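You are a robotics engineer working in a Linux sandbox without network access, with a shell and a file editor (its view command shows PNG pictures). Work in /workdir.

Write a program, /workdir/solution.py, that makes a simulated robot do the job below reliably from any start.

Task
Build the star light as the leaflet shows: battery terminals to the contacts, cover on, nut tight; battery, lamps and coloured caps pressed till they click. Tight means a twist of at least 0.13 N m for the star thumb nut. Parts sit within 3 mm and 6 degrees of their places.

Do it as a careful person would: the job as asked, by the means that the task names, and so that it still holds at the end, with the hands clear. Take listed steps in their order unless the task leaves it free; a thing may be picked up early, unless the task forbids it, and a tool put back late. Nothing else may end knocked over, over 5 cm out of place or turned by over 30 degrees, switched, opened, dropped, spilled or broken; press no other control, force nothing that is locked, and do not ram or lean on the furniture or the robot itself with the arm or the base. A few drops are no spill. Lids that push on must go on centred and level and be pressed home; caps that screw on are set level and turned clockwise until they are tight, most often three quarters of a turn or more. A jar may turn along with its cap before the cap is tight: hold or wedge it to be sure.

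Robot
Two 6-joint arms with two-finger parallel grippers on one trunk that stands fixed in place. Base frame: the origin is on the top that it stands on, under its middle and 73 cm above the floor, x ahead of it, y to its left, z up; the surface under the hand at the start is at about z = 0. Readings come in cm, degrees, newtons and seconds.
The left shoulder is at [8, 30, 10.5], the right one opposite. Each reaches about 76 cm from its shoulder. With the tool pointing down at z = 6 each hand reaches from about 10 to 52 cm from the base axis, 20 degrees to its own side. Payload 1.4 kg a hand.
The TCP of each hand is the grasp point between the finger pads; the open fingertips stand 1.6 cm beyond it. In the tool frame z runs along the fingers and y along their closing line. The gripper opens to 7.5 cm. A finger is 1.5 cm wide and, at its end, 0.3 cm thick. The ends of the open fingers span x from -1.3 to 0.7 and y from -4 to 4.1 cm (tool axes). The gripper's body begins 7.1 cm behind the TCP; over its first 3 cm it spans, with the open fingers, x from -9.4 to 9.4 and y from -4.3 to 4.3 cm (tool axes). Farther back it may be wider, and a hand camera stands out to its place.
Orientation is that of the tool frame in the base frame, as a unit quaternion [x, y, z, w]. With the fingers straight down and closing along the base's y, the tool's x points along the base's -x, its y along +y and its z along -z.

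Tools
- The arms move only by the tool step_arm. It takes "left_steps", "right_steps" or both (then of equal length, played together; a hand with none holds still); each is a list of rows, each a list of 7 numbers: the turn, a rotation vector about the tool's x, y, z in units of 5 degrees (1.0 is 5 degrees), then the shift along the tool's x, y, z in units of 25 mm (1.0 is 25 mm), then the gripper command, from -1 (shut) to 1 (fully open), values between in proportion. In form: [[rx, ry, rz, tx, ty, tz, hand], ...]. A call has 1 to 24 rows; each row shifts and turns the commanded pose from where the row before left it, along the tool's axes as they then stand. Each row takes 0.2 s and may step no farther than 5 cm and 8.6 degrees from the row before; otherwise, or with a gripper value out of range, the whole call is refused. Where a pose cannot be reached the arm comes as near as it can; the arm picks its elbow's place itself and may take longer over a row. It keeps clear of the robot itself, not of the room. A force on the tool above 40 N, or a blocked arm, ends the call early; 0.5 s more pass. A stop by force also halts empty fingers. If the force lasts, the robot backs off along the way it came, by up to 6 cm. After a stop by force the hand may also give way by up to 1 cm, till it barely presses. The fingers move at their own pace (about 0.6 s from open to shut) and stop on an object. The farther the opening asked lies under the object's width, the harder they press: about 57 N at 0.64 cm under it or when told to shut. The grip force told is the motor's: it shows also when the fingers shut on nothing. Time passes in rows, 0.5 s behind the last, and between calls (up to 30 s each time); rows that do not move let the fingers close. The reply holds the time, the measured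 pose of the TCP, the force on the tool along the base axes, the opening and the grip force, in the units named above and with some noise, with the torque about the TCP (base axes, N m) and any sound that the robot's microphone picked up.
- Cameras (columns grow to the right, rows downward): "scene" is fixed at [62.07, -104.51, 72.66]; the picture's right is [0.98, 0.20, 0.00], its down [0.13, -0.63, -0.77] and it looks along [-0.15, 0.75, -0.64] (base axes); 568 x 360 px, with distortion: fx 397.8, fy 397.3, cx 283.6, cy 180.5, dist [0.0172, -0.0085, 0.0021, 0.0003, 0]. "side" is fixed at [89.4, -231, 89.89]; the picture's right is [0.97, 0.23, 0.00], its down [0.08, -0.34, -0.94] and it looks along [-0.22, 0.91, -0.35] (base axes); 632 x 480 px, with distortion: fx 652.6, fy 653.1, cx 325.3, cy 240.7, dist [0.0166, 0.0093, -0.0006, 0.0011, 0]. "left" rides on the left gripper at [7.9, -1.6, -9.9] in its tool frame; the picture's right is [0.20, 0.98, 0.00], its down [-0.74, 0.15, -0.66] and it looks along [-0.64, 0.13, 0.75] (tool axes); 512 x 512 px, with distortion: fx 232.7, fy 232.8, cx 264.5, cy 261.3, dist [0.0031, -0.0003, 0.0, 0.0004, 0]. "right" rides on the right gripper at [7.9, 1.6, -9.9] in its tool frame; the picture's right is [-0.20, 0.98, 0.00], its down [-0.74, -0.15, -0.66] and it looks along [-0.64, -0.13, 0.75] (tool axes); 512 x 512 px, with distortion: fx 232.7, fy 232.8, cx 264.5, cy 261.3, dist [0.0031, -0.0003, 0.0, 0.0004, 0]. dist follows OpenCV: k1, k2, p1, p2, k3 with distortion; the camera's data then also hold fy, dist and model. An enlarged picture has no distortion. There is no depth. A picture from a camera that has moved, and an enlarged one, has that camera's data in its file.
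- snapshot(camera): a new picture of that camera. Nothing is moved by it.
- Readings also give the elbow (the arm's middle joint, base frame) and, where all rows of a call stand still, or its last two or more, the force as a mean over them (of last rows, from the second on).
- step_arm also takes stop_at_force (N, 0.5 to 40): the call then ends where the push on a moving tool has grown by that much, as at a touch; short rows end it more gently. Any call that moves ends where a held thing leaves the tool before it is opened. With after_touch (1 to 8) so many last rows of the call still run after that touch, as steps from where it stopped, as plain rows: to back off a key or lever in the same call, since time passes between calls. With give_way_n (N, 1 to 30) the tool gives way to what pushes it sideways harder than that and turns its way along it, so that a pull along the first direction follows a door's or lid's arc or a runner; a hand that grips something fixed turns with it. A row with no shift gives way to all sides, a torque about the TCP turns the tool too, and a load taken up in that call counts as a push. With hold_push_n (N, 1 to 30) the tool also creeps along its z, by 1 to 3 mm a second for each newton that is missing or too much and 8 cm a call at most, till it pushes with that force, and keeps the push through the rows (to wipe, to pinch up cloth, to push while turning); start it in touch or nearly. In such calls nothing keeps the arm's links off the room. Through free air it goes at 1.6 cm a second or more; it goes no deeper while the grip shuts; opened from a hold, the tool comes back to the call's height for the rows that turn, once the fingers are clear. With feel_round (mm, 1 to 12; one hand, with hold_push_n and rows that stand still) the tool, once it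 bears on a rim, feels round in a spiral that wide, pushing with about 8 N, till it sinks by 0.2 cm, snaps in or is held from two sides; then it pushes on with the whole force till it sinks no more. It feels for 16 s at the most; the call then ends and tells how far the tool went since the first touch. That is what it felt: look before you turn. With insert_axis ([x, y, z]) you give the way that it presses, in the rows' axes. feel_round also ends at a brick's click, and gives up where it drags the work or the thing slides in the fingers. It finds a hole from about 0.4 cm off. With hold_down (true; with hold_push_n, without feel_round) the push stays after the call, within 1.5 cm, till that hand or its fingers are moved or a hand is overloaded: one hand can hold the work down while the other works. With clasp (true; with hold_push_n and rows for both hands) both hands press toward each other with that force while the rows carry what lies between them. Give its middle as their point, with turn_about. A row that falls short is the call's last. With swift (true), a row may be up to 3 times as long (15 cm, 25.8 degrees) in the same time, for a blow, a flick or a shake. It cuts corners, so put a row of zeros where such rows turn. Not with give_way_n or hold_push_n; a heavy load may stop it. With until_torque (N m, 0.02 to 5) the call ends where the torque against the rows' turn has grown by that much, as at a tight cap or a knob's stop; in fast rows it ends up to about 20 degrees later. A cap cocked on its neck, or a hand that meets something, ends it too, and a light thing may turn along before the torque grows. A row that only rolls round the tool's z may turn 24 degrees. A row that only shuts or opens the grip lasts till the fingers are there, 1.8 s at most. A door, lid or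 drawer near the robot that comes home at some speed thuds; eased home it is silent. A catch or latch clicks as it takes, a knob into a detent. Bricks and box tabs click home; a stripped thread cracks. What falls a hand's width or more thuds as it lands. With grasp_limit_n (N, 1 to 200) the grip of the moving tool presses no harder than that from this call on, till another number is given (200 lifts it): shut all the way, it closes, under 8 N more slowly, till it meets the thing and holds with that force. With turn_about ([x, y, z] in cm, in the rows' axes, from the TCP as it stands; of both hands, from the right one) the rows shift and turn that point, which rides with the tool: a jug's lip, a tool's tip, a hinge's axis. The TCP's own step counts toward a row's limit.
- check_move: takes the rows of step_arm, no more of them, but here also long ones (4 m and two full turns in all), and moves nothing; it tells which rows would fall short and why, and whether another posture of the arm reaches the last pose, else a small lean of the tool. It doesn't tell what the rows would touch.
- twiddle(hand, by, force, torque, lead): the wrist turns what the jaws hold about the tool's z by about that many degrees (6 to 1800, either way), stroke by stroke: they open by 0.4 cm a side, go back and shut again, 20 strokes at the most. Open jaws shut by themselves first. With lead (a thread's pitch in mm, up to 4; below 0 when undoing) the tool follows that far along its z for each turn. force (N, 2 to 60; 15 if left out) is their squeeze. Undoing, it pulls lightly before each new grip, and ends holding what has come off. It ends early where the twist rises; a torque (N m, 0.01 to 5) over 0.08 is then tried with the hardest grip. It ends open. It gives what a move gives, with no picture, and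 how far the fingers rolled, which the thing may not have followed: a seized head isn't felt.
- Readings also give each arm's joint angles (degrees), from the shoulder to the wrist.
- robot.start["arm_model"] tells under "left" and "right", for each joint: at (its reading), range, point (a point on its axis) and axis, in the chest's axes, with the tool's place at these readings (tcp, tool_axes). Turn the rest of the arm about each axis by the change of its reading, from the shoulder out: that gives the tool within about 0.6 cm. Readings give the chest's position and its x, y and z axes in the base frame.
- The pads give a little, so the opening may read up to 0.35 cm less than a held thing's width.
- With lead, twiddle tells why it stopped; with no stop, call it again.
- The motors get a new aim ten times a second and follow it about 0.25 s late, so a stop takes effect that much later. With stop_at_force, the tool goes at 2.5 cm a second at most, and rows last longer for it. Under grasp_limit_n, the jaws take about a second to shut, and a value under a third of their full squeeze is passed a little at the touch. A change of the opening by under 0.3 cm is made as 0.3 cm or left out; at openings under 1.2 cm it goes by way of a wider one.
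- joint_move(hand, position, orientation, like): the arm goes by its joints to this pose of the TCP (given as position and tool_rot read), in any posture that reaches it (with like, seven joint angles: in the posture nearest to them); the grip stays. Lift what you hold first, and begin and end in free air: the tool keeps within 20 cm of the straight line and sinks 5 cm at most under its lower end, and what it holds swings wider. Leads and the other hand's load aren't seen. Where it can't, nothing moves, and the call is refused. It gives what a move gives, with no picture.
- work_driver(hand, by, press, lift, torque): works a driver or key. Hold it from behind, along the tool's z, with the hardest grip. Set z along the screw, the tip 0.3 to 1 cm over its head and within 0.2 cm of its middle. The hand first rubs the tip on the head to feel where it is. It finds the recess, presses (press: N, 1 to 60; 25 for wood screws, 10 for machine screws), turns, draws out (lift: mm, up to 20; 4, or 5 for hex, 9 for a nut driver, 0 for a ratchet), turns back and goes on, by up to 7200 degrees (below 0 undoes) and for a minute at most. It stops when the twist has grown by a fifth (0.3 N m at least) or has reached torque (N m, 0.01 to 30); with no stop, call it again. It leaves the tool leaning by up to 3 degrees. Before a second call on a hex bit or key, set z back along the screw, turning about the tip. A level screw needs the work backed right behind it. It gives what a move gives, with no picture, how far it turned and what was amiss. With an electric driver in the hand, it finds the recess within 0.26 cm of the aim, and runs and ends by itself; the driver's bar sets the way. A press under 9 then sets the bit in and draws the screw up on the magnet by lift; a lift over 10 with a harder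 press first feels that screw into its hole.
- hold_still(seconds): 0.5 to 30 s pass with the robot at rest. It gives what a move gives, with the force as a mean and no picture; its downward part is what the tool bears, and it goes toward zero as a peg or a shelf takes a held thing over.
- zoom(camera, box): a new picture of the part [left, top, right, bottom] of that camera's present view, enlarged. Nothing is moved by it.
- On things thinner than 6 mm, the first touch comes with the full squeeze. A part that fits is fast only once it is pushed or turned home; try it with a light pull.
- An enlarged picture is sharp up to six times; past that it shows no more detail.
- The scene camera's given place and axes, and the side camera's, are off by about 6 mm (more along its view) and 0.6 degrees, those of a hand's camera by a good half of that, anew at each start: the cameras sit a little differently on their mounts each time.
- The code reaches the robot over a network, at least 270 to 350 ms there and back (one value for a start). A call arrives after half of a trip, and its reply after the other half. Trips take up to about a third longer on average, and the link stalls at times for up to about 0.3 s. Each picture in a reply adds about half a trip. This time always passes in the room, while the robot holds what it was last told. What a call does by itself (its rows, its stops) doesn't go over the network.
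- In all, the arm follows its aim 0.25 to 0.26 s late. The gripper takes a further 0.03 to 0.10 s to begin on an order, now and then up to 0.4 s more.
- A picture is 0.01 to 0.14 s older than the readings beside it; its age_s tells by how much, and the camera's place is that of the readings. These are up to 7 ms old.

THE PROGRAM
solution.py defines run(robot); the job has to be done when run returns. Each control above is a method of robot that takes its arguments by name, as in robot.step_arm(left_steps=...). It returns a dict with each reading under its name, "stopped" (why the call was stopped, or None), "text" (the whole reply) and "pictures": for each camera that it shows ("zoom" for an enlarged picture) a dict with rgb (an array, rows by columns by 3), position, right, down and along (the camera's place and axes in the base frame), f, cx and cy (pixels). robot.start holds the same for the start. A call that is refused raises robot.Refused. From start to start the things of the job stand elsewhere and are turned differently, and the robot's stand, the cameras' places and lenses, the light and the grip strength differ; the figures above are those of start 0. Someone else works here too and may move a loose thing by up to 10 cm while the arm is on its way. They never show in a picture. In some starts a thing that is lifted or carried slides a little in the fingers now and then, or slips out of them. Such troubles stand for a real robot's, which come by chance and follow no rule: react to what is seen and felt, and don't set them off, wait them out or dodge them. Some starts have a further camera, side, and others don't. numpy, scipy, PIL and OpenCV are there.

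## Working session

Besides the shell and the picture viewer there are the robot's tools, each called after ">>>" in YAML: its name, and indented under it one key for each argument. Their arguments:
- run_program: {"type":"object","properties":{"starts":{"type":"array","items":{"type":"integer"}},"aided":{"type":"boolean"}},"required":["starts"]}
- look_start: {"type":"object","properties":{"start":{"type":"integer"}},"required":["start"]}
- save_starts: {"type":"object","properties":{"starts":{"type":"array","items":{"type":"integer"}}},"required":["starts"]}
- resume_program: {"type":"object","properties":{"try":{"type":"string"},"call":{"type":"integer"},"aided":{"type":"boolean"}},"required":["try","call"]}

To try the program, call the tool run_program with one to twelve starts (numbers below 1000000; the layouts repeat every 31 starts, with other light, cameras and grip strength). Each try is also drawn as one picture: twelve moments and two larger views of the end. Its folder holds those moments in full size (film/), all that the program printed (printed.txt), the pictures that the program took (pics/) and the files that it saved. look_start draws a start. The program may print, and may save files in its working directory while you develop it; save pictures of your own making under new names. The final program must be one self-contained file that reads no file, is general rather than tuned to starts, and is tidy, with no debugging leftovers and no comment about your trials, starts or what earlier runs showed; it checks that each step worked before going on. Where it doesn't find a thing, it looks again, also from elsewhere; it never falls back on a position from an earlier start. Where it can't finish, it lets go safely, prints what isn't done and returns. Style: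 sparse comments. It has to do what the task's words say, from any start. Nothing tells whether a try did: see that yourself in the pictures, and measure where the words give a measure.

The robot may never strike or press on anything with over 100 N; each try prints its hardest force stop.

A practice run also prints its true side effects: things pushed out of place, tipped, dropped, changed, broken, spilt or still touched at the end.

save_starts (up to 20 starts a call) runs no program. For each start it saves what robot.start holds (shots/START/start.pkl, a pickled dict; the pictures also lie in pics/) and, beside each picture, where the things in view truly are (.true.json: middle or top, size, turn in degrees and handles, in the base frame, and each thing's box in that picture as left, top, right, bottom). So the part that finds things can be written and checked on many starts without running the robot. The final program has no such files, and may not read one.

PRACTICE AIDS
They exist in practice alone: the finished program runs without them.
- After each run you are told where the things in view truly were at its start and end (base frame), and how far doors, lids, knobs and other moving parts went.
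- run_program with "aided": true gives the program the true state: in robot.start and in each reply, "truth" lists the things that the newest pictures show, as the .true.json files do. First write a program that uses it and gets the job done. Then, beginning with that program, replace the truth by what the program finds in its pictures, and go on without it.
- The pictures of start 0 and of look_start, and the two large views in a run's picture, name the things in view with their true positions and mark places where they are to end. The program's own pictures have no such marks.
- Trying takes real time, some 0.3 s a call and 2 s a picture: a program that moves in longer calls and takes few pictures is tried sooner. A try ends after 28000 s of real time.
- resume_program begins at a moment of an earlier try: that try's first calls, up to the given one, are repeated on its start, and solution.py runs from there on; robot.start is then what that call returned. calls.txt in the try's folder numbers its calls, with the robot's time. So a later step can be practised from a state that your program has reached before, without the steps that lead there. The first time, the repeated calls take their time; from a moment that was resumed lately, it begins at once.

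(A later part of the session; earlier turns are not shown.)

```bash
cd /workdir && ls && cat solution.py && wc -l src/* && cat build.py && cat L && cat dev/wrap_full.py
```

```text
L
__pycache__
build.py
dev
m.png
mont.py
pics
runs
shots
solution.py
src
start0
tab.py
view
import sys; sys.path.insert(0,'/workdir/dev')
from exp import *
import core
def run(robot):
    core.run(Rec(robot))
  145 src/a_geometry.py
  142 src/b_models.py
  279 src/c_vision.py
   87 src/d_space.py
  222 src/e_arm.py
  202 src/f_parts.py
  124 src/g_bench.py
   60 src/h_plan.py
  102 src/i_find.py
  204 src/j_handle.py
  241 src/k_fit.py
  111 src/l_job.py
 1919 total
import glob,sys,re
src="\n\n".join(open(f).read().rstrip()+"\n" for f in sorted(glob.glob('/workdir/src/*.py')))
open('/workdir/dev/core.py','w').write(src.replace('DEG = np.pi / 180','from lib2 import log, dump, checkpoint\nDEG = np.pi / 180'))
clean="".join(l for l in src.splitlines(True) if '#DBG' not in l)
open('/workdir/dev/clean.py','w').write(clean)
if 'sol' in sys.argv: open('/workdir/solution.py','w').write(clean)
#!/bin/bash
# L run_start [from-pattern]
f=/workdir/runs/$1/log.txt
sed -n "/${2:-CHECKPOINT surveyed}/,\$p" $f | sed 's/np.float64//g; s/  */ /g' | cut -c1-${3:-220}
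import sys; sys.path.insert(0,'/workdir/dev')
from exp import *
import core
def run(robot):
    core.run(Rec(robot))
```

```bash
cd /workdir && cat src/a_geometry.py src/b_models.py src/d_space.py src/e_arm.py
```

```text
"""Builds the star light: battery, cover, nut, lamps, caps. Units: cm, degrees, newtons."""
import os

for _name in ("OMP_NUM_THREADS", "OPENBLAS_NUM_THREADS"):
    os.environ.setdefault(_name, "1")

import copy
import itertools
from collections import namedtuple
from functools import cached_property

import cv2
import numpy as np
from scipy.ndimage import gaussian_filter1d
from scipy.optimize import least_squares
from scipy.spatial import ConvexHull
from scipy.spatial.transform import Rotation

DEG = np.pi / 180
X, Y, Z = np.eye(3)


# ---------------------------------------------------------------- geometry

def rot(axis, angle):
    vec = np.asarray(axis, float) * np.asarray(angle, float)[..., None] * DEG
    size, K = np.linalg.norm(vec, axis=-1)[..., None, None], np.cross(np.eye(3), vec[..., None, :])
    return np.eye(3) + np.sinc(size / np.pi) * K + 0.5 * np.sinc(size / (2 * np.pi)) ** 2 * (K @ K)


def pose(R=np.eye(3), p=(0, 0, 0)):
    R, p = np.asarray(R, float), np.asarray(p, float)
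    T = np.zeros(np.broadcast_shapes(R.shape[:-2], p.shape[:-1]) + (4, 4))
    T[..., :3, :3], T[..., :3, 3], T[..., 3, 3] = R, p, 1
    return T


def shift(x=0.0, y=0.0, z=0.0):
    return pose(p=(x, y, z))


def inv(T):
    R = np.swapaxes(T[..., :3, :3], -1, -2)
    return pose(R, -(R @ T[..., :3, 3:])[..., 0])


def apply(T, points):
    points = np.asarray(points, float)
    if points.ndim == 1:
        return T[..., :3, :3] @ points + T[..., :3, 3]
    return points @ np.swapaxes(T[..., :3, :3], -1, -2) + T[..., None, :3, 3]


def twist(x):
    return pose(rot(x[3:6], 1.0), x[:3])


def untwist(T):
    turn = Rotation.from_matrix(T[..., :3, :3].reshape(-1, 3, 3)).as_rotvec() / DEG
    return np.concatenate([T[..., :3, 3], turn.reshape(T.shape[:-2] + (3,))], -1)


def unit(v):
    v = np.asarray(v, float)
    return v / np.maximum(np.linalg.norm(v, axis=-1, keepdims=True), 1e-9)


def norm(v):
    return np.linalg.norm(v, axis=-1)


def angle_between(a, b):
    return np.arccos(np.clip((unit(a) * unit(b)).sum(-1), -1, 1)) / DEG


def heading(v):
    return np.arctan2(v[..., 1], v[..., 0]) / DEG


def swing(a, b):
    """The shortest rotation that takes direction a to direction b."""
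    return rot(unit(np.cross(a, b)), angle_between(a, b))


def blend(A, B, t):
    turn = untwist(inv(A) @ B)[3:]
    t = np.asarray(t, float)
    return pose(A[:3, :3] @ rot(turn, t), A[:3, 3] + t[..., None] * (B[:3, 3] - A[:3, 3]))


def grid(*axes):
    return np.array(list(itertools.product(*axes)), float).T


# -------------------------------------------------------------- kinematics

UPPER, FORE, BEND, WRIST = 26.4, 25.224, 13.76, 7.4
TOOL = np.array([4.4, 0, 16.63])
LOW = np.array([-140, -85, 17, -86, 18, -115.0])
HIGH = np.array([165, 112, 170, 86, 162, 115.0])


def forward(base, q):
    """Tool pose, and the places of elbow, wrist pitch joint, wrist motor and wrist centre."""
    q = np.moveaxis(np.asarray(q, float), -1, 0)
    A = rot(Z, q[0])
    elbow = base + 2 * A[..., 0] + UPPER * (A @ rot(Y, q[1]))[..., 2]
    pitch = elbow + FORE * (A @ rot(Y, q[1] + q[2] - BEND))[..., 2]
    B = A @ rot(Y, q[1] + q[2] + q[3])
    centre = pitch + WRIST * B[..., 2]
    R = B @ rot(X, q[4] - 90) @ rot(Z, q[5])
    return pose(R, centre + R @ TOOL), np.stack([elbow, pitch, centre - 5.5 * B[..., 0], centre], -2)


def inverse(base, T, stretch=False):
    """Joint angles of a tool pose; out of reach they are NaN, or with `stretch` the nearest."""
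    R = T[..., :3, :3]
    w = T[..., :3, 3] - R @ TOOL - base
    yaw = heading(w)
    M = rot(Z, -yaw) @ R
    pitch = np.arctan2(M[..., 0, 2], M[..., 2, 2]) / DEG % 360
    M = rot(Y, -pitch) @ M
    side = np.arctan2(-M[..., 1, 2], M[..., 2, 2]) / DEG
    roll = heading((rot(X, -side) @ M)[..., 0])
    r = np.hypot(w[..., 0], w[..., 1]) - 2 - WRIST * np.sin(pitch * DEG)
    h = w[..., 2] - WRIST * np.cos(pitch * DEG)
    c = (r * r + h * h - UPPER ** 2 - FORE ** 2) / (2 * UPPER * FORE)
    bend = np.arccos(np.clip(c, -1, 1) if stretch else np.where(np.abs(c) <= 1, c, np.nan))
    shoulder = (np.arctan2(r, h) - np.arctan2(FORE * np.sin(bend), UPPER + FORE * np.cos(bend))) / DEG
    elbow = bend / DEG + BEND
    return np.stack([yaw, shoulder, elbow, pitch - shoulder - elbow, side + 90, roll], -1)


def leeway(q):
    return np.nan_to_num(np.minimum(q - LOW, HIGH - q).min(-1), nan=-99.0)


def bent(q, flex):
    """True joint angles from the motors': an offset each, and a sag with the hand's lever about the joint."""
    upper, fore, pitch, side = (a * DEG for a in (q[..., 1], q[..., 1] + q[..., 2] - BEND, q[..., 1:4].sum(-1),
                                                  q[..., 4] - 90))
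    hand = (WRIST + 4 * np.cos(side)) * np.sin(pitch)
    elbow = FORE * np.sin(fore) + hand
    levers = 0 * hand, UPPER * np.sin(upper) + elbow - 35, elbow - 28, hand, 4 * np.sin(side) * np.cos(pitch), 0 * hand
    return q + flex[0] + flex[1] * np.stack(levers, -1)
# ------------------------------------------------------------------ models

# Colours as they look once the mat is balanced to MAT.
MAT, WOOD, GOLD, WHITE = (115, 125, 128), (215, 190, 135), (185, 155, 65), (220, 220, 205)
GREY, BLACK, METAL = (135, 137, 137), (50, 50, 50), (141, 143, 145)
COLLAR, CREAM, BRASS = (215, 219, 217), (218, 217, 185), (186, 154, 68)
TEAL, NAVY, BAND = (77, 172, 172), (45, 105, 148), (210, 180, 65)
CAP_COLOURS = {"red": (209, 67, 58), "green": (86, 169, 89), "yellow": (224, 197, 67),
               "blue": (69, 123, 193), "pink": (208, 129, 159)}

# The kit's frame lies under the star's middle, x towards the stud, y away from the label.
BOARD_TOP, FLOOR, WALL_TOP, SOCKET_TOP, STUD_TOP = 0.9, 2.5, 3.15, 3.71, 5.7
STUD_X, SOCKET_RING = 2.8, 8.84
# The leaflet's view from above: direction of each colour's socket.
SOCKETS = {"red": 90, "green": 18, "yellow": -54, "blue": -126, "pink": 162}


class Solid:
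    """A convex piece of one colour; traced pieces give edges to fit on."""

    def __init__(self, points, colour, traced=True):
        self.points, self.colour, self.traced = np.array(points, float), colour, traced
        hull = ConvexHull(self.points)
        self.planes = np.unique(hull.equations.round(6), axis=0)
        edges = np.array([(*np.delete(corners, k), i, j)
                          for i, corners in enumerate(hull.simplices) for k, j in enumerate(hull.neighbors[i])
                          if j > i and hull.equations[i, :3] @ hull.equations[j, :3] < 0.9999])
        self.ends, self.sides = edges[:, :2], hull.equations[edges[:, 2:]]
        self.middle = self.points.mean(0)
        self.radius = norm(self.points - self.middle).max()


class Body:
    def __init__(self, solids, T=np.eye(4)):
        self.solids, self.T = solids, T

    @property
    def p(self):
        return self.T[:3, 3]

    @cached_property
    def points(self):
        return np.vstack([s.points for s in self.solids])

    def at(self, T):
        return Body(self.solids, T)


def box(x0, x1, y0, y1, z0, z1):
    return grid((x0, x1), (y0, y1), (z0, z1)).T


def lathe(profile, at=(0, 0), sides=24):
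    a = np.arange(sides) * 2 * np.pi / sides
    return np.vstack([np.c_[at[0] + r * np.cos(a), at[1] + r * np.sin(a), np.full(sides, z)] for r, z in profile])


def polar(radius, angle):
    return radius * np.array([np.cos(angle * DEG), np.sin(angle * DEG)])


def star_solids():
    rim = [polar(7.93 if k % 2 else 15.85, 90 + 36 * k) for k in range(10)]
    solids = []
    for k, a in enumerate(rim):
        b = rim[k - 1]
        n = 0.145 * unit((b - a)[::-1] * (1, -1))
        solids.append(Solid([(*(e + s * n), z) for e in (a, b) for s in (1, -1) for z in (0.97, WALL_TOP)], GOLD))
        if k % 2 == 0:
            kite = (a, b, rim[k + 1], (0, 0))
            solids.append(Solid([(*e, z) for e in kite for z in (BOARD_TOP, FLOOR)], WHITE, False))
    for angle in SOCKETS.values():
        ring = [(1.55, FLOOR), (1.55, SOCKET_TOP - 0.17), (1.38, SOCKET_TOP)]
        solids.append(Solid(lathe(ring, polar(SOCKET_RING, angle)), GREY))
    for piece in ((-3.7, 1.82, 1.365, 1.61), (-3.7, 1.82, -1.61, -1.365), (1.58, 1.82, -1.61, 1.61)):
        solids.append(Solid(box(*piece, FLOOR, 2.87), BLACK))
    return solids + [
        Solid(box(-3.7, -3.4, -1.78, 1.78, FLOOR, 3.85), None, False),
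        Solid(box(-1.4, 1.4, -7.32, -5.83, FLOOR, FLOOR + 0.15), BLACK),
        Solid(lathe([(0.245, FLOOR), (0.245, STUD_TOP - 0.2), (0.15, STUD_TOP)], (STUD_X, 0), 12), (165, 165, 165))]


def board_solids():
    return [Solid(box(-33.5, 33.5, -14.7, 16.85, 0.8, BOARD_TOP), MAT),
            Solid(box(-33.75, 33.75, -14.9, 17.05, 0, 0.8), (170, 130, 80), False),
            Solid(box(-33.4, -10.64, 10.86, 13.5, BOARD_TOP, 2.1), WOOD),
            Solid(box(-100, 61, -41, 39, -2, 0), WOOD, False)]


def lamp_solids():
    """Round parts have their axis along z, a lamp or cap with its dome upwards."""
    return [Solid(lathe([(0.375, -1.49), (0.495, -1.39), (0.495, -0.5)]), METAL),
            Solid(lathe([(0.785, -0.5), (0.785, 0.56)]), COLLAR),
            Solid(lathe([(0.655, 0.56), (0.655, 0.82), (0.58, 1.1), (0.42, 1.33), (0.15, 1.46)]), CREAM)]


def cap_solids(colour):
    return [Solid(lathe([(1.915, -2.24), (1.915, 1.07), (1.61, 1.75), (0.8, 2.28)]), colour),
            Solid(lathe([(1.62, -2.26), (1.62, -2.23)]), np.multiply(colour, 0.4))]


def nut_solids():
    return [Solid(lathe([(1.178, -0.7), (1.178, 0.7)]), BRASS),
            Solid(lathe([(0.277, -0.71), (0.277, 0.71)], sides=12), (55, 40, 15))]


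def battery_solids():
    """The terminals point along -x."""
    block = np.vstack([box(0.11 * x - 2.0, 2.39 - 0.11 * x, 0.11 * y - 1.27, 1.27 - 0.11 * y, 0.11 * z - 0.86,
                           0.86 - 0.11 * z) for x, y, z in 1 - np.eye(3)])
    band = np.minimum(block[block[:, 2] > 0] * 1.004, (-1.05, 2, 2))
    studs = [Solid(lathe([(r, -2.39), (r, -2)], (0, y), 12)[:, ::-1], METAL) for r, y in ((0.4, 0.64), (0.3, -0.645))]
    return [Solid(block, NAVY), Solid(band, BAND)] + studs


def cover_solids():
    return [Solid(box(-4, 4, -2, 2, -1.15, 1.15), TEAL),
            Solid(lathe([(0.355, 1.14), (0.355, 1.16)], (STUD_X, 0), 12), (20, 45, 45))]


def finger_points(side, gap):
    """Corners of a finger's blade and of its root, in the tool's frame."""
    blade = [(0.45, 0, 1.6), (-0.55, 0, 1.6), (0.45, 0.3, 1.6), (-0.55, 0.3, 1.6), (0.55, 0.2, -3.4),
             (-5.0, 0.2, -3.4), (0.55, 1.9, -3.4), (-5.0, 1.9, -3.4)]
    root = blade[4:] + [(x, y, z) for x in (0.55, -9.5) for y in (0.4, 3.1) for z in (-5.1, -6.9)]
    return [(np.array(piece) + (0, gap / 2, 0)) * (1, side, 1) for piece in (blade, root)]


def fingertip_solids(gap):
    end, waist, root = (box(x, 0.47, *y, z, z) + (0, gap / 2, 0) for x, y, z in (
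        (-0.55, (0.07, 0.27), 1.58), (-2.4, (0.1, 0.76), -0.6), (-5, (0.2, 1.8), -3.4)))
    return [Solid(np.vstack([waist, piece]) * (1, side, 1), BLACK, piece is end)
            for piece in (end, root) for side in (1, -1)]


def hand_solids(gap):
    pieces = finger_points(1, gap) + finger_points(-1, gap) + [box(-9.5, 0.7, -4.5, 4.5, -14, -6.2)]
    return [Solid(piece, BLACK, False) for piece in pieces]


STAR, BOARD = Body(star_solids()), Body(board_solids())
KIT = Body(STAR.solids + BOARD.solids)
# -------------------------------------------------------------- free space

CELL, CORNER, CELLS = 0.2, np.array([-70.0, -70.0]), np.array([700, 600])
# Room kept free behind the board for the leaflet and the things that stand beside it.
KEEP_OUT = Body([Solid(np.vstack([box(-5, 45, 19.5, 50, 0, 0.1), box(-5, 45, 29.5, 50, 32, 32.1)]), None, False),
                 Solid(box(-34, -17, 25, 50, 0, 14.5), None, False),
                 Solid(box(-17, -4, 25.5, 50, 0, 9.5), None, False)])
# The robot's mast and the arms' feet, in the base frame.
STAND = Body([Solid(lathe([(4.7, 0), (4.7, 3.6)]), GREY, False),
              Solid(np.vstack([lathe([(3.3, 0), (3.3, 9)]), lathe([(2.5, 45)], (-10, 0))]), BLACK, False)]
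             + [Solid(piece + (6, y, 0), BLACK, False) for y in (30, -30)
                for piece in (box(-4, 4, -10.2, 10.2, 0, 1), lathe([(5, 0), (5, 16)]))])


def stamp(heights, body):
    back = inv(body.T)
    for solid in body.solids:
        corners = (apply(body.T, solid.points)[:, :2] - CORNER) / CELL
        low, high = (np.clip(c, 0, CELLS).astype(int) for c in (corners.min(0), corners.max(0) + 2))
        xs, ys = ((np.arange(low[k], high[k]) * CELL + CORNER[k]).astype(np.float32) for k in (0, 1))
        top, bottom = (np.full((len(xs), len(ys)), v, np.float32) for v in (np.inf, -np.inf))
        for a, b, c, d in (solid.planes @ back).astype(np.float32):
            level = -(a * xs[:, None] + b * ys + d) / (c if abs(c) > 1e-4 else 1e-4)
            top, bottom = (top, np.maximum(bottom, level)) if c < -1e-4 else (np.minimum(top, level), bottom)
        patch = heights[low[0]:high[0], low[1]:high[1]]
        patch[:] = np.where(top >= bottom, np.maximum(patch, top), patch)
    return heights


def lookup(heights, points):
    cells = np.rint((np.nan_to_num(points[..., :2]) - CORNER) / CELL).astype(int)
    return heights[np.clip(cells[..., 0], 0, CELLS[0] - 1), np.clip(cells[..., 1], 0, CELLS[1] - 1)]


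def skin(points, spacing):
    """Points spread over the convex hull of some corners, the corners among them."""
    corners = np.asarray(points, float)
    cloud = [corners]
    for a, b, c in corners[ConvexHull(corners).simplices]:
        n = int(max(norm(b - a), norm(c - a), norm(c - b)) / spacing * 2) + 1
        u, v = grid(range(n + 1), range(n + 1)) / n
        cloud.append((a + u[:, None] * (b - a) + v[:, None] * (c - a))[u + v <= 1.001])
    cloud = np.vstack(cloud)
    first = np.unique(np.rint(cloud / spacing), axis=0, return_index=True)[1]
    return np.vstack([corners, cloud[first[first >= len(corners)]]])


BLADE, ROOT = (skin(piece, spacing) for piece, spacing in zip(finger_points(1, 0), (0.45, 1.4)))
HOUSING = np.vstack([skin(piece, 1.8) for piece in (
    box(-9.5, 0.7, -4.4, 4.4, -9, -6.9), lathe([(3.4, -18), (3.4, -9)], (-4.4, 0), 8),
    apply(pose(rot(Z, 11.5) @ rot(Y, -41), (7.9, 1.6, -9.9)), box(-1.1, 1.1, -1.1, 1.1, -2.1, 0.1)),
    [*box(7, 8, 1, 2, -11, -10), *box(-2, -1, 0.5, 1.5, -16, -14)])])


def on_fingers(T, points, gap):
    """Some points of each finger, for tool poses and openings."""
    half = (np.asarray(gap) / 2)[..., None, None] * T[..., None, :3, 1]
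    return np.concatenate([apply(T, points) + half, apply(T, points * (1, -1, 1)) - half], -2)


class Space:
    """A height map of all that stands on the table; the hand has to stay above it."""

    def __init__(self, ground, bodies):
        self.heights, self.layers = ground.copy(), {}
        for body in bodies:
            stamp(self.heights, body)

    def room(self, points, margin):
        """The least height of each set of points over what lies within the margin of them."""
        size = 2 * int(round(margin / CELL)) + 1
        if size not in self.layers:
            shape = cv2.MORPH_ELLIPSE if size < 20 else cv2.MORPH_RECT
            self.layers[size] = cv2.dilate(self.heights, cv2.getStructuringElement(shape, (size, size)))
        return (points[..., 2] - lookup(self.layers[size], points)).min(-1, initial=np.inf)

    def hand_rooms(self, T, width, opening, margin):
        """The room under the gripper's body and under its fingers, as they close from `opening` over a width."""
        body = np.minimum(self.room(apply(T, HOUSING), margin + 0.8),
                          self.room(on_fingers(T, ROOT, width + opening / 2), margin + 0.6 + opening / 4))
        gaps = {0, opening}
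        return body - 0.2, np.min([self.room(on_fingers(T, BLADE, width + gap), margin) for gap in gaps], 0)

    def link_room(self, joints):
        share = np.linspace(0, 1, 6)[:, None]
        forearm = joints[..., :1, :] * (1 - share) + joints[..., 1:2, :] * share
        return self.room(np.concatenate([forearm, joints[..., 2:, :]], -2), 4.4) - 4.5
# --------------------------------------------------------------------- arm

FULL_OPEN, GIVE = 7.5, 0.027
PADS, TIPS = 1.1 * Z, 1.6 * Z
CORNERS = np.vstack([grid((-9.5, -4.4, 0.7), (-4.4, 0, 4.4), (-7,)).T, (8.5, 1.6, -10.5)])


class Trouble(Exception):
    """A step did not go as planned."""


class Arm:
    """One arm. Its poses and joint angles are the true ones, in the kit's frame, as far as calibrated."""

    def __init__(self, robot, side):
        self.robot, self.side, self.reply = robot, side, robot.start
        self.base = np.array([6, 30 if side == "left" else -30, 10.5])
        self.told_mount = inv(self.told) @ camera_pose(robot.start["pictures"][side])
        self.kit, self.mount, self.flex = np.eye(4), self.told_mount, np.zeros((2, 6))
        self.opening, self.heard, self.gain = self.width, "", np.ones(3)

    def reading(self, name):
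        return np.array(self.reply[f"{self.side}_{name}"], float)

    @property
    def told(self):
        return pose(Rotation.from_quat(self.reading("tool_rot")).as_matrix(), self.reading("position"))

    @property
    def width(self):
        return float(self.reading("grip_width"))

    @property
    def q(self):
        return self.true_joints(self.told)

    @property
    def T(self):
        return self.tool(self.q)

    def true_joints(self, told):
        return bent(inverse(self.base, told, stretch=True), self.flex)

    def motor_joints(self, q):
        guess = 2 * q - bent(q, self.flex)
        return guess + q - bent(guess, self.flex)

    def tool(self, q):
        return inv(self.kit) @ forward(self.base, q)[0]

    def links(self, q):
        return apply(inv(self.kit), forward(self.base, q)[1])

    def joints(self, T, stretch=False):
        return inverse(self.base, self.kit @ T, stretch)

    def leeway(self, q):
        """Degrees to the nearest joint's end; nearness to the robot's mast or the arm's own foot counts alike."""
        T, links = forward(self.base, q)
        hand = np.maximum(np.abs(apply(T, CORNERS) - self.base) - (0, 0, 8), 0)
        room = np.minimum(norm(links[..., 1:, :2]).min(-1) - 9.7, norm(hand).min(-1) - 7.7)
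        return np.minimum(leeway(2 * q - bent(q, self.flex)), 4 * np.nan_to_num(room))

    def line(self, A, B):
        return self.joints(blend(A, B, np.linspace(0, 1, int(norm(B[:3, 3] - A[:3, 3]) / 0.5) + 3)), True)

    def raised(self, T, height, up=Z):
        """Postures from a pose upwards, the tool leaning outwards as far as the joints need it."""
        across = rot(Z, self.joints(T, True)[0] - heading(self.kit[:3, 0])) @ Y
        heights = np.linspace(0, height, int(height / 0.5) + 2)
        q = self.joints(pose(rot(across, -np.arange(50.0)) @ T[:3, :3], T[:3, 3] + heights[:, None, None] * up), True)
        slack = np.minimum(self.leeway(q), min(self.leeway(q[0, 0]), 0.5) - 0.05)
        return q[np.arange(len(q)), slack.round(2).argmax(1)]

    def call(self, control, **arguments):
        try:
            reply = getattr(self.robot, control)(**arguments)
        except self.robot.Refused as refusal:
            raise Trouble(f"{control} was refused: {refusal}") from refusal
        self.heard += str(reply.get("heard", ""))
        return reply

    def send(self, steps, **options):
        """Plays steps (shift and turn in the tool's axes); returns why they were stopped, if they were."""
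        grip = float(np.clip(2 * self.opening / FULL_OPEN - 1, -1, 1))
        rows = [[*map(float, np.r_[step[3:] / 5, step[:3] / 2.5]), grip] for step in np.asarray(steps, float)]
        for first in range(0, len(rows), 24):
            self.reply = self.call("step_arm", **{f"{self.side}_steps": rows[first:first + 24]}, **options)
            if stopped := self.reply.get("stopped"):
                return stopped
        return None

    def follow(self, path, speed=4.4, **options):
        """Follows a path of joint angles from where the arm is, easing in and out; speed in cm a row."""
        path = self.motor_joints(np.vstack([self.q, path]))
        poses = forward(self.base, path)[0]
        steps = untwist(inv(poses[:-1]) @ poses[1:])
        time = np.r_[0, np.cumsum(np.maximum(norm(steps[:, :3]) / speed, norm(steps[:, 3:]) / 7.8) + 1e-6)]
        n = int(np.ceil(time[-1] + min(time[-1], 1.7)))
        pace = np.minimum(np.minimum(np.arange(1, n + 1), np.arange(n, 0, -1)) / 2.5, 1)
        marks = np.r_[0, np.cumsum(pace)] / pace.sum() * time[-1]
        poses = forward(self.base, np.array([np.interp(marks, time, a) for a in path.T]).T)[0]
        return self.send(untwist(inv(poses[:-1]) @ poses[1:]), **options)

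    def go(self, T, speed=2.0, **options):
        return self.follow(self.line(self.T, T)[1:], speed, **options)

    def aim(self, T, point, **options):
        """Takes a point of the tool to where it is at the pose T; a turn within the wrist's play is left out."""
        now = self.T
        if norm(untwist(inv(now) @ T)[3:]) < 1.3:
            T = pose(now[:3, :3], apply(T, point) - now[:3, :3] @ point)
        return self.go(T, **options)

    def dip(self, T, point, depth, **options):
        """Takes a point of the tool down through its place at the pose T and `depth` beyond.

        The wrist, whose joints have the most play, stays at rest, and the way down is made by the shoulder alone.
        """
        goal, joint = apply(T, point), np.eye(6)

        def swung(height):
            q = self.q + np.outer(np.linspace(-3, 3, 121), joint[1])
            return q[np.abs(apply(self.tool(q), point)[:, 2] - height).argmin()]

        for _ in range(6):
            miss = (apply(self.tool(swung(goal[2])), point) - goal) * (1, 1, 0)
            log('  dip', miss, self.miss(T, point)[2].round(2))  #DBG
            if norm(miss) < 0.045:
                break
            per_degree = apply(self.tool(self.q + joint[:3]), point) - apply(self.T, point)
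            if stopped := self.follow(self.q - np.linalg.solve(per_degree.T, miss) @ joint[:3], 0.12, **options):
                return stopped
        return self.follow(swung(goal[2] - depth), 0.3, **options)

    def miss(self, T, point):
        return apply(self.T, point) - apply(T, point)

    def set_opening(self, opening, **options):
        self.opening = opening
        return self.send(np.zeros((1, 6)), **options)

    def push(self, force, rows=6, **options):
        """Presses straight down, however the tool is tilted."""
        down = [float(c) for c in -self.T[2, :3]]
        return self.send(np.zeros((rows, 6)), hold_push_n=force, insert_axis=down, **options)

    def height_over(self, T, point):
        """How far a point of the tool stands above its place at the pose T, allowing for the arm's give."""
        return self.miss(T, point)[2] + GIVE * max(self.reading("ft_force")[2], 0)

    def view(self, picture):
        view = View(picture, self.gain)
        view.told = view.T @ inv(self.told_mount)
        tool = self.tool(self.true_joints(view.told))
        view.T, view.hand = tool @ self.mount, [Body(hand_solids(self.width), tool)]
        return view

    def snapshot(self):
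        return self.view(self.call("snapshot", camera=self.side)["pictures"][self.side])

    def zoom(self, point, span):
        """An enlarged picture of about `span` cm round a point."""
        whole = self.robot.start["pictures"][self.side]
        local = apply(inv(self.T @ self.mount), point)
        size, depth = np.array(whole["rgb"].shape[1::-1]), max(local[2], 1.0)
        half = np.clip(whole["f"] * span / depth / 2, size.min() / 12, size.min() / 2)
        middle = np.clip(local[:2] / depth * whole["f"] + (whole["cx"], whole["cy"]), half, size - half)
        corners = [int(c) for c in np.r_[middle - half, middle - half] + np.array([0, 0, 2, 2]) * int(half)]
        return self.view(self.call("zoom", camera=self.side, box=corners)["pictures"]["zoom"])


class Calibration:
    """Finds the joints' offsets and sag, the camera's mount and the kit's pose from pictures of kit and fingers."""

    SAG = np.array([0, 0.01, 0.011, 0.036, 0.04, 0])
    SPREAD = np.r_[1.5, 1, 1.5, 2.5, 2.5, 2, SAG / 2 + 1e-4, [0.5] * 3, [0.4] * 3, 3, 3, 0.5, 0.6, 0.6, 3]
    NOISE = np.array([0.06] * 3 + [0.13] * 3)

    def __init__(self, arm, kit):
        self.arm, self.sights, self.tips, self.mat, self.x = arm, [], [], [], np.zeros(24)
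        self.first = arm.kit = pose(rot(Z, heading(kit[:3, 0])), (*kit[:2, 3], 0))

    def add(self, view, others=()):
        """Learns from a picture if it shows enough of the kit, and corrects that picture's pose."""
        if len(self.sights) < 3:
            sigma, reaches = [1, 1, 1, 3, 3, 3], (60, 40, 24, 12, 6, 4, 3)
        else:
            sigma, reaches = [0.25] * 3 + [0.5] * 3, (12, 6, 4, 3)
        fit = Fit(KIT, [view], list(others), sigma, view.T, reaches)
        if fit.support < 0.45 or fit.count < 120:
            return False
        cover = np.linalg.inv(fit.information + 1e-3 * np.eye(6)) + np.diag(self.NOISE ** 2)
        told = inverse(self.arm.base, view.told, stretch=True)
        self.sights.append((told, inv(fit.T) @ view.T, np.linalg.cholesky(np.linalg.inv(cover))))
        view.move(inv(fit.T))
        self.add_fingers(view)
        self.x = least_squares(self.errors, self.x, loss="soft_l1", f_scale=2).x
        self.arm.flex, self.arm.mount, self.arm.kit = self.unpack(self.x)
        if len(self.sights) <= 6:
            self.mat.extend(mat_colours(view) / self.arm.gain)
            self.arm.gain = MAT / np.median(self.mat, axis=0) if len(self.mat) > 50 else self.arm.gain
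        return True

    def add_fingers(self, view):
        fingers, bare = Body(fingertip_solids(self.arm.width), view.hand[0].T), copy.copy(view)
        bare.hand = []
        fit = Fit(fingers, [bare], [KIT], [0.4] * 3 + [1e-3] * 3, view.T, (12, 6, 4, 3), step=2)
        log('fingers', round(fit.support, 2), fit.count, apply(inv(view.T) @ fit.T, TIPS))  #DBG
        if fit.support > 0.4:
            self.tips.append(unit(apply(inv(view.T) @ fit.T, TIPS)))

    def unpack(self, x):
        x = x * self.SPREAD
        return (x[:6], self.SAG + x[6:12]), self.arm.told_mount @ twist(x[12:18]), self.first @ twist(x[18:])

    def errors(self, x):
        flex, mount, kit = self.unpack(x)
        told, seen, weights = (np.array(column) for column in zip(*self.sights))
        errors = untwist(inv(forward(self.arm.base, bent(told, flex))[0] @ mount) @ kit @ seen)
        tips = (unit(apply(inv(mount), TIPS)) - np.median(self.tips, axis=0)) / (0.002, 0.005, 1) if self.tips else []
        return np.r_[np.einsum("ni,nij->nj", errors, weights).ravel(), tips, x]
```

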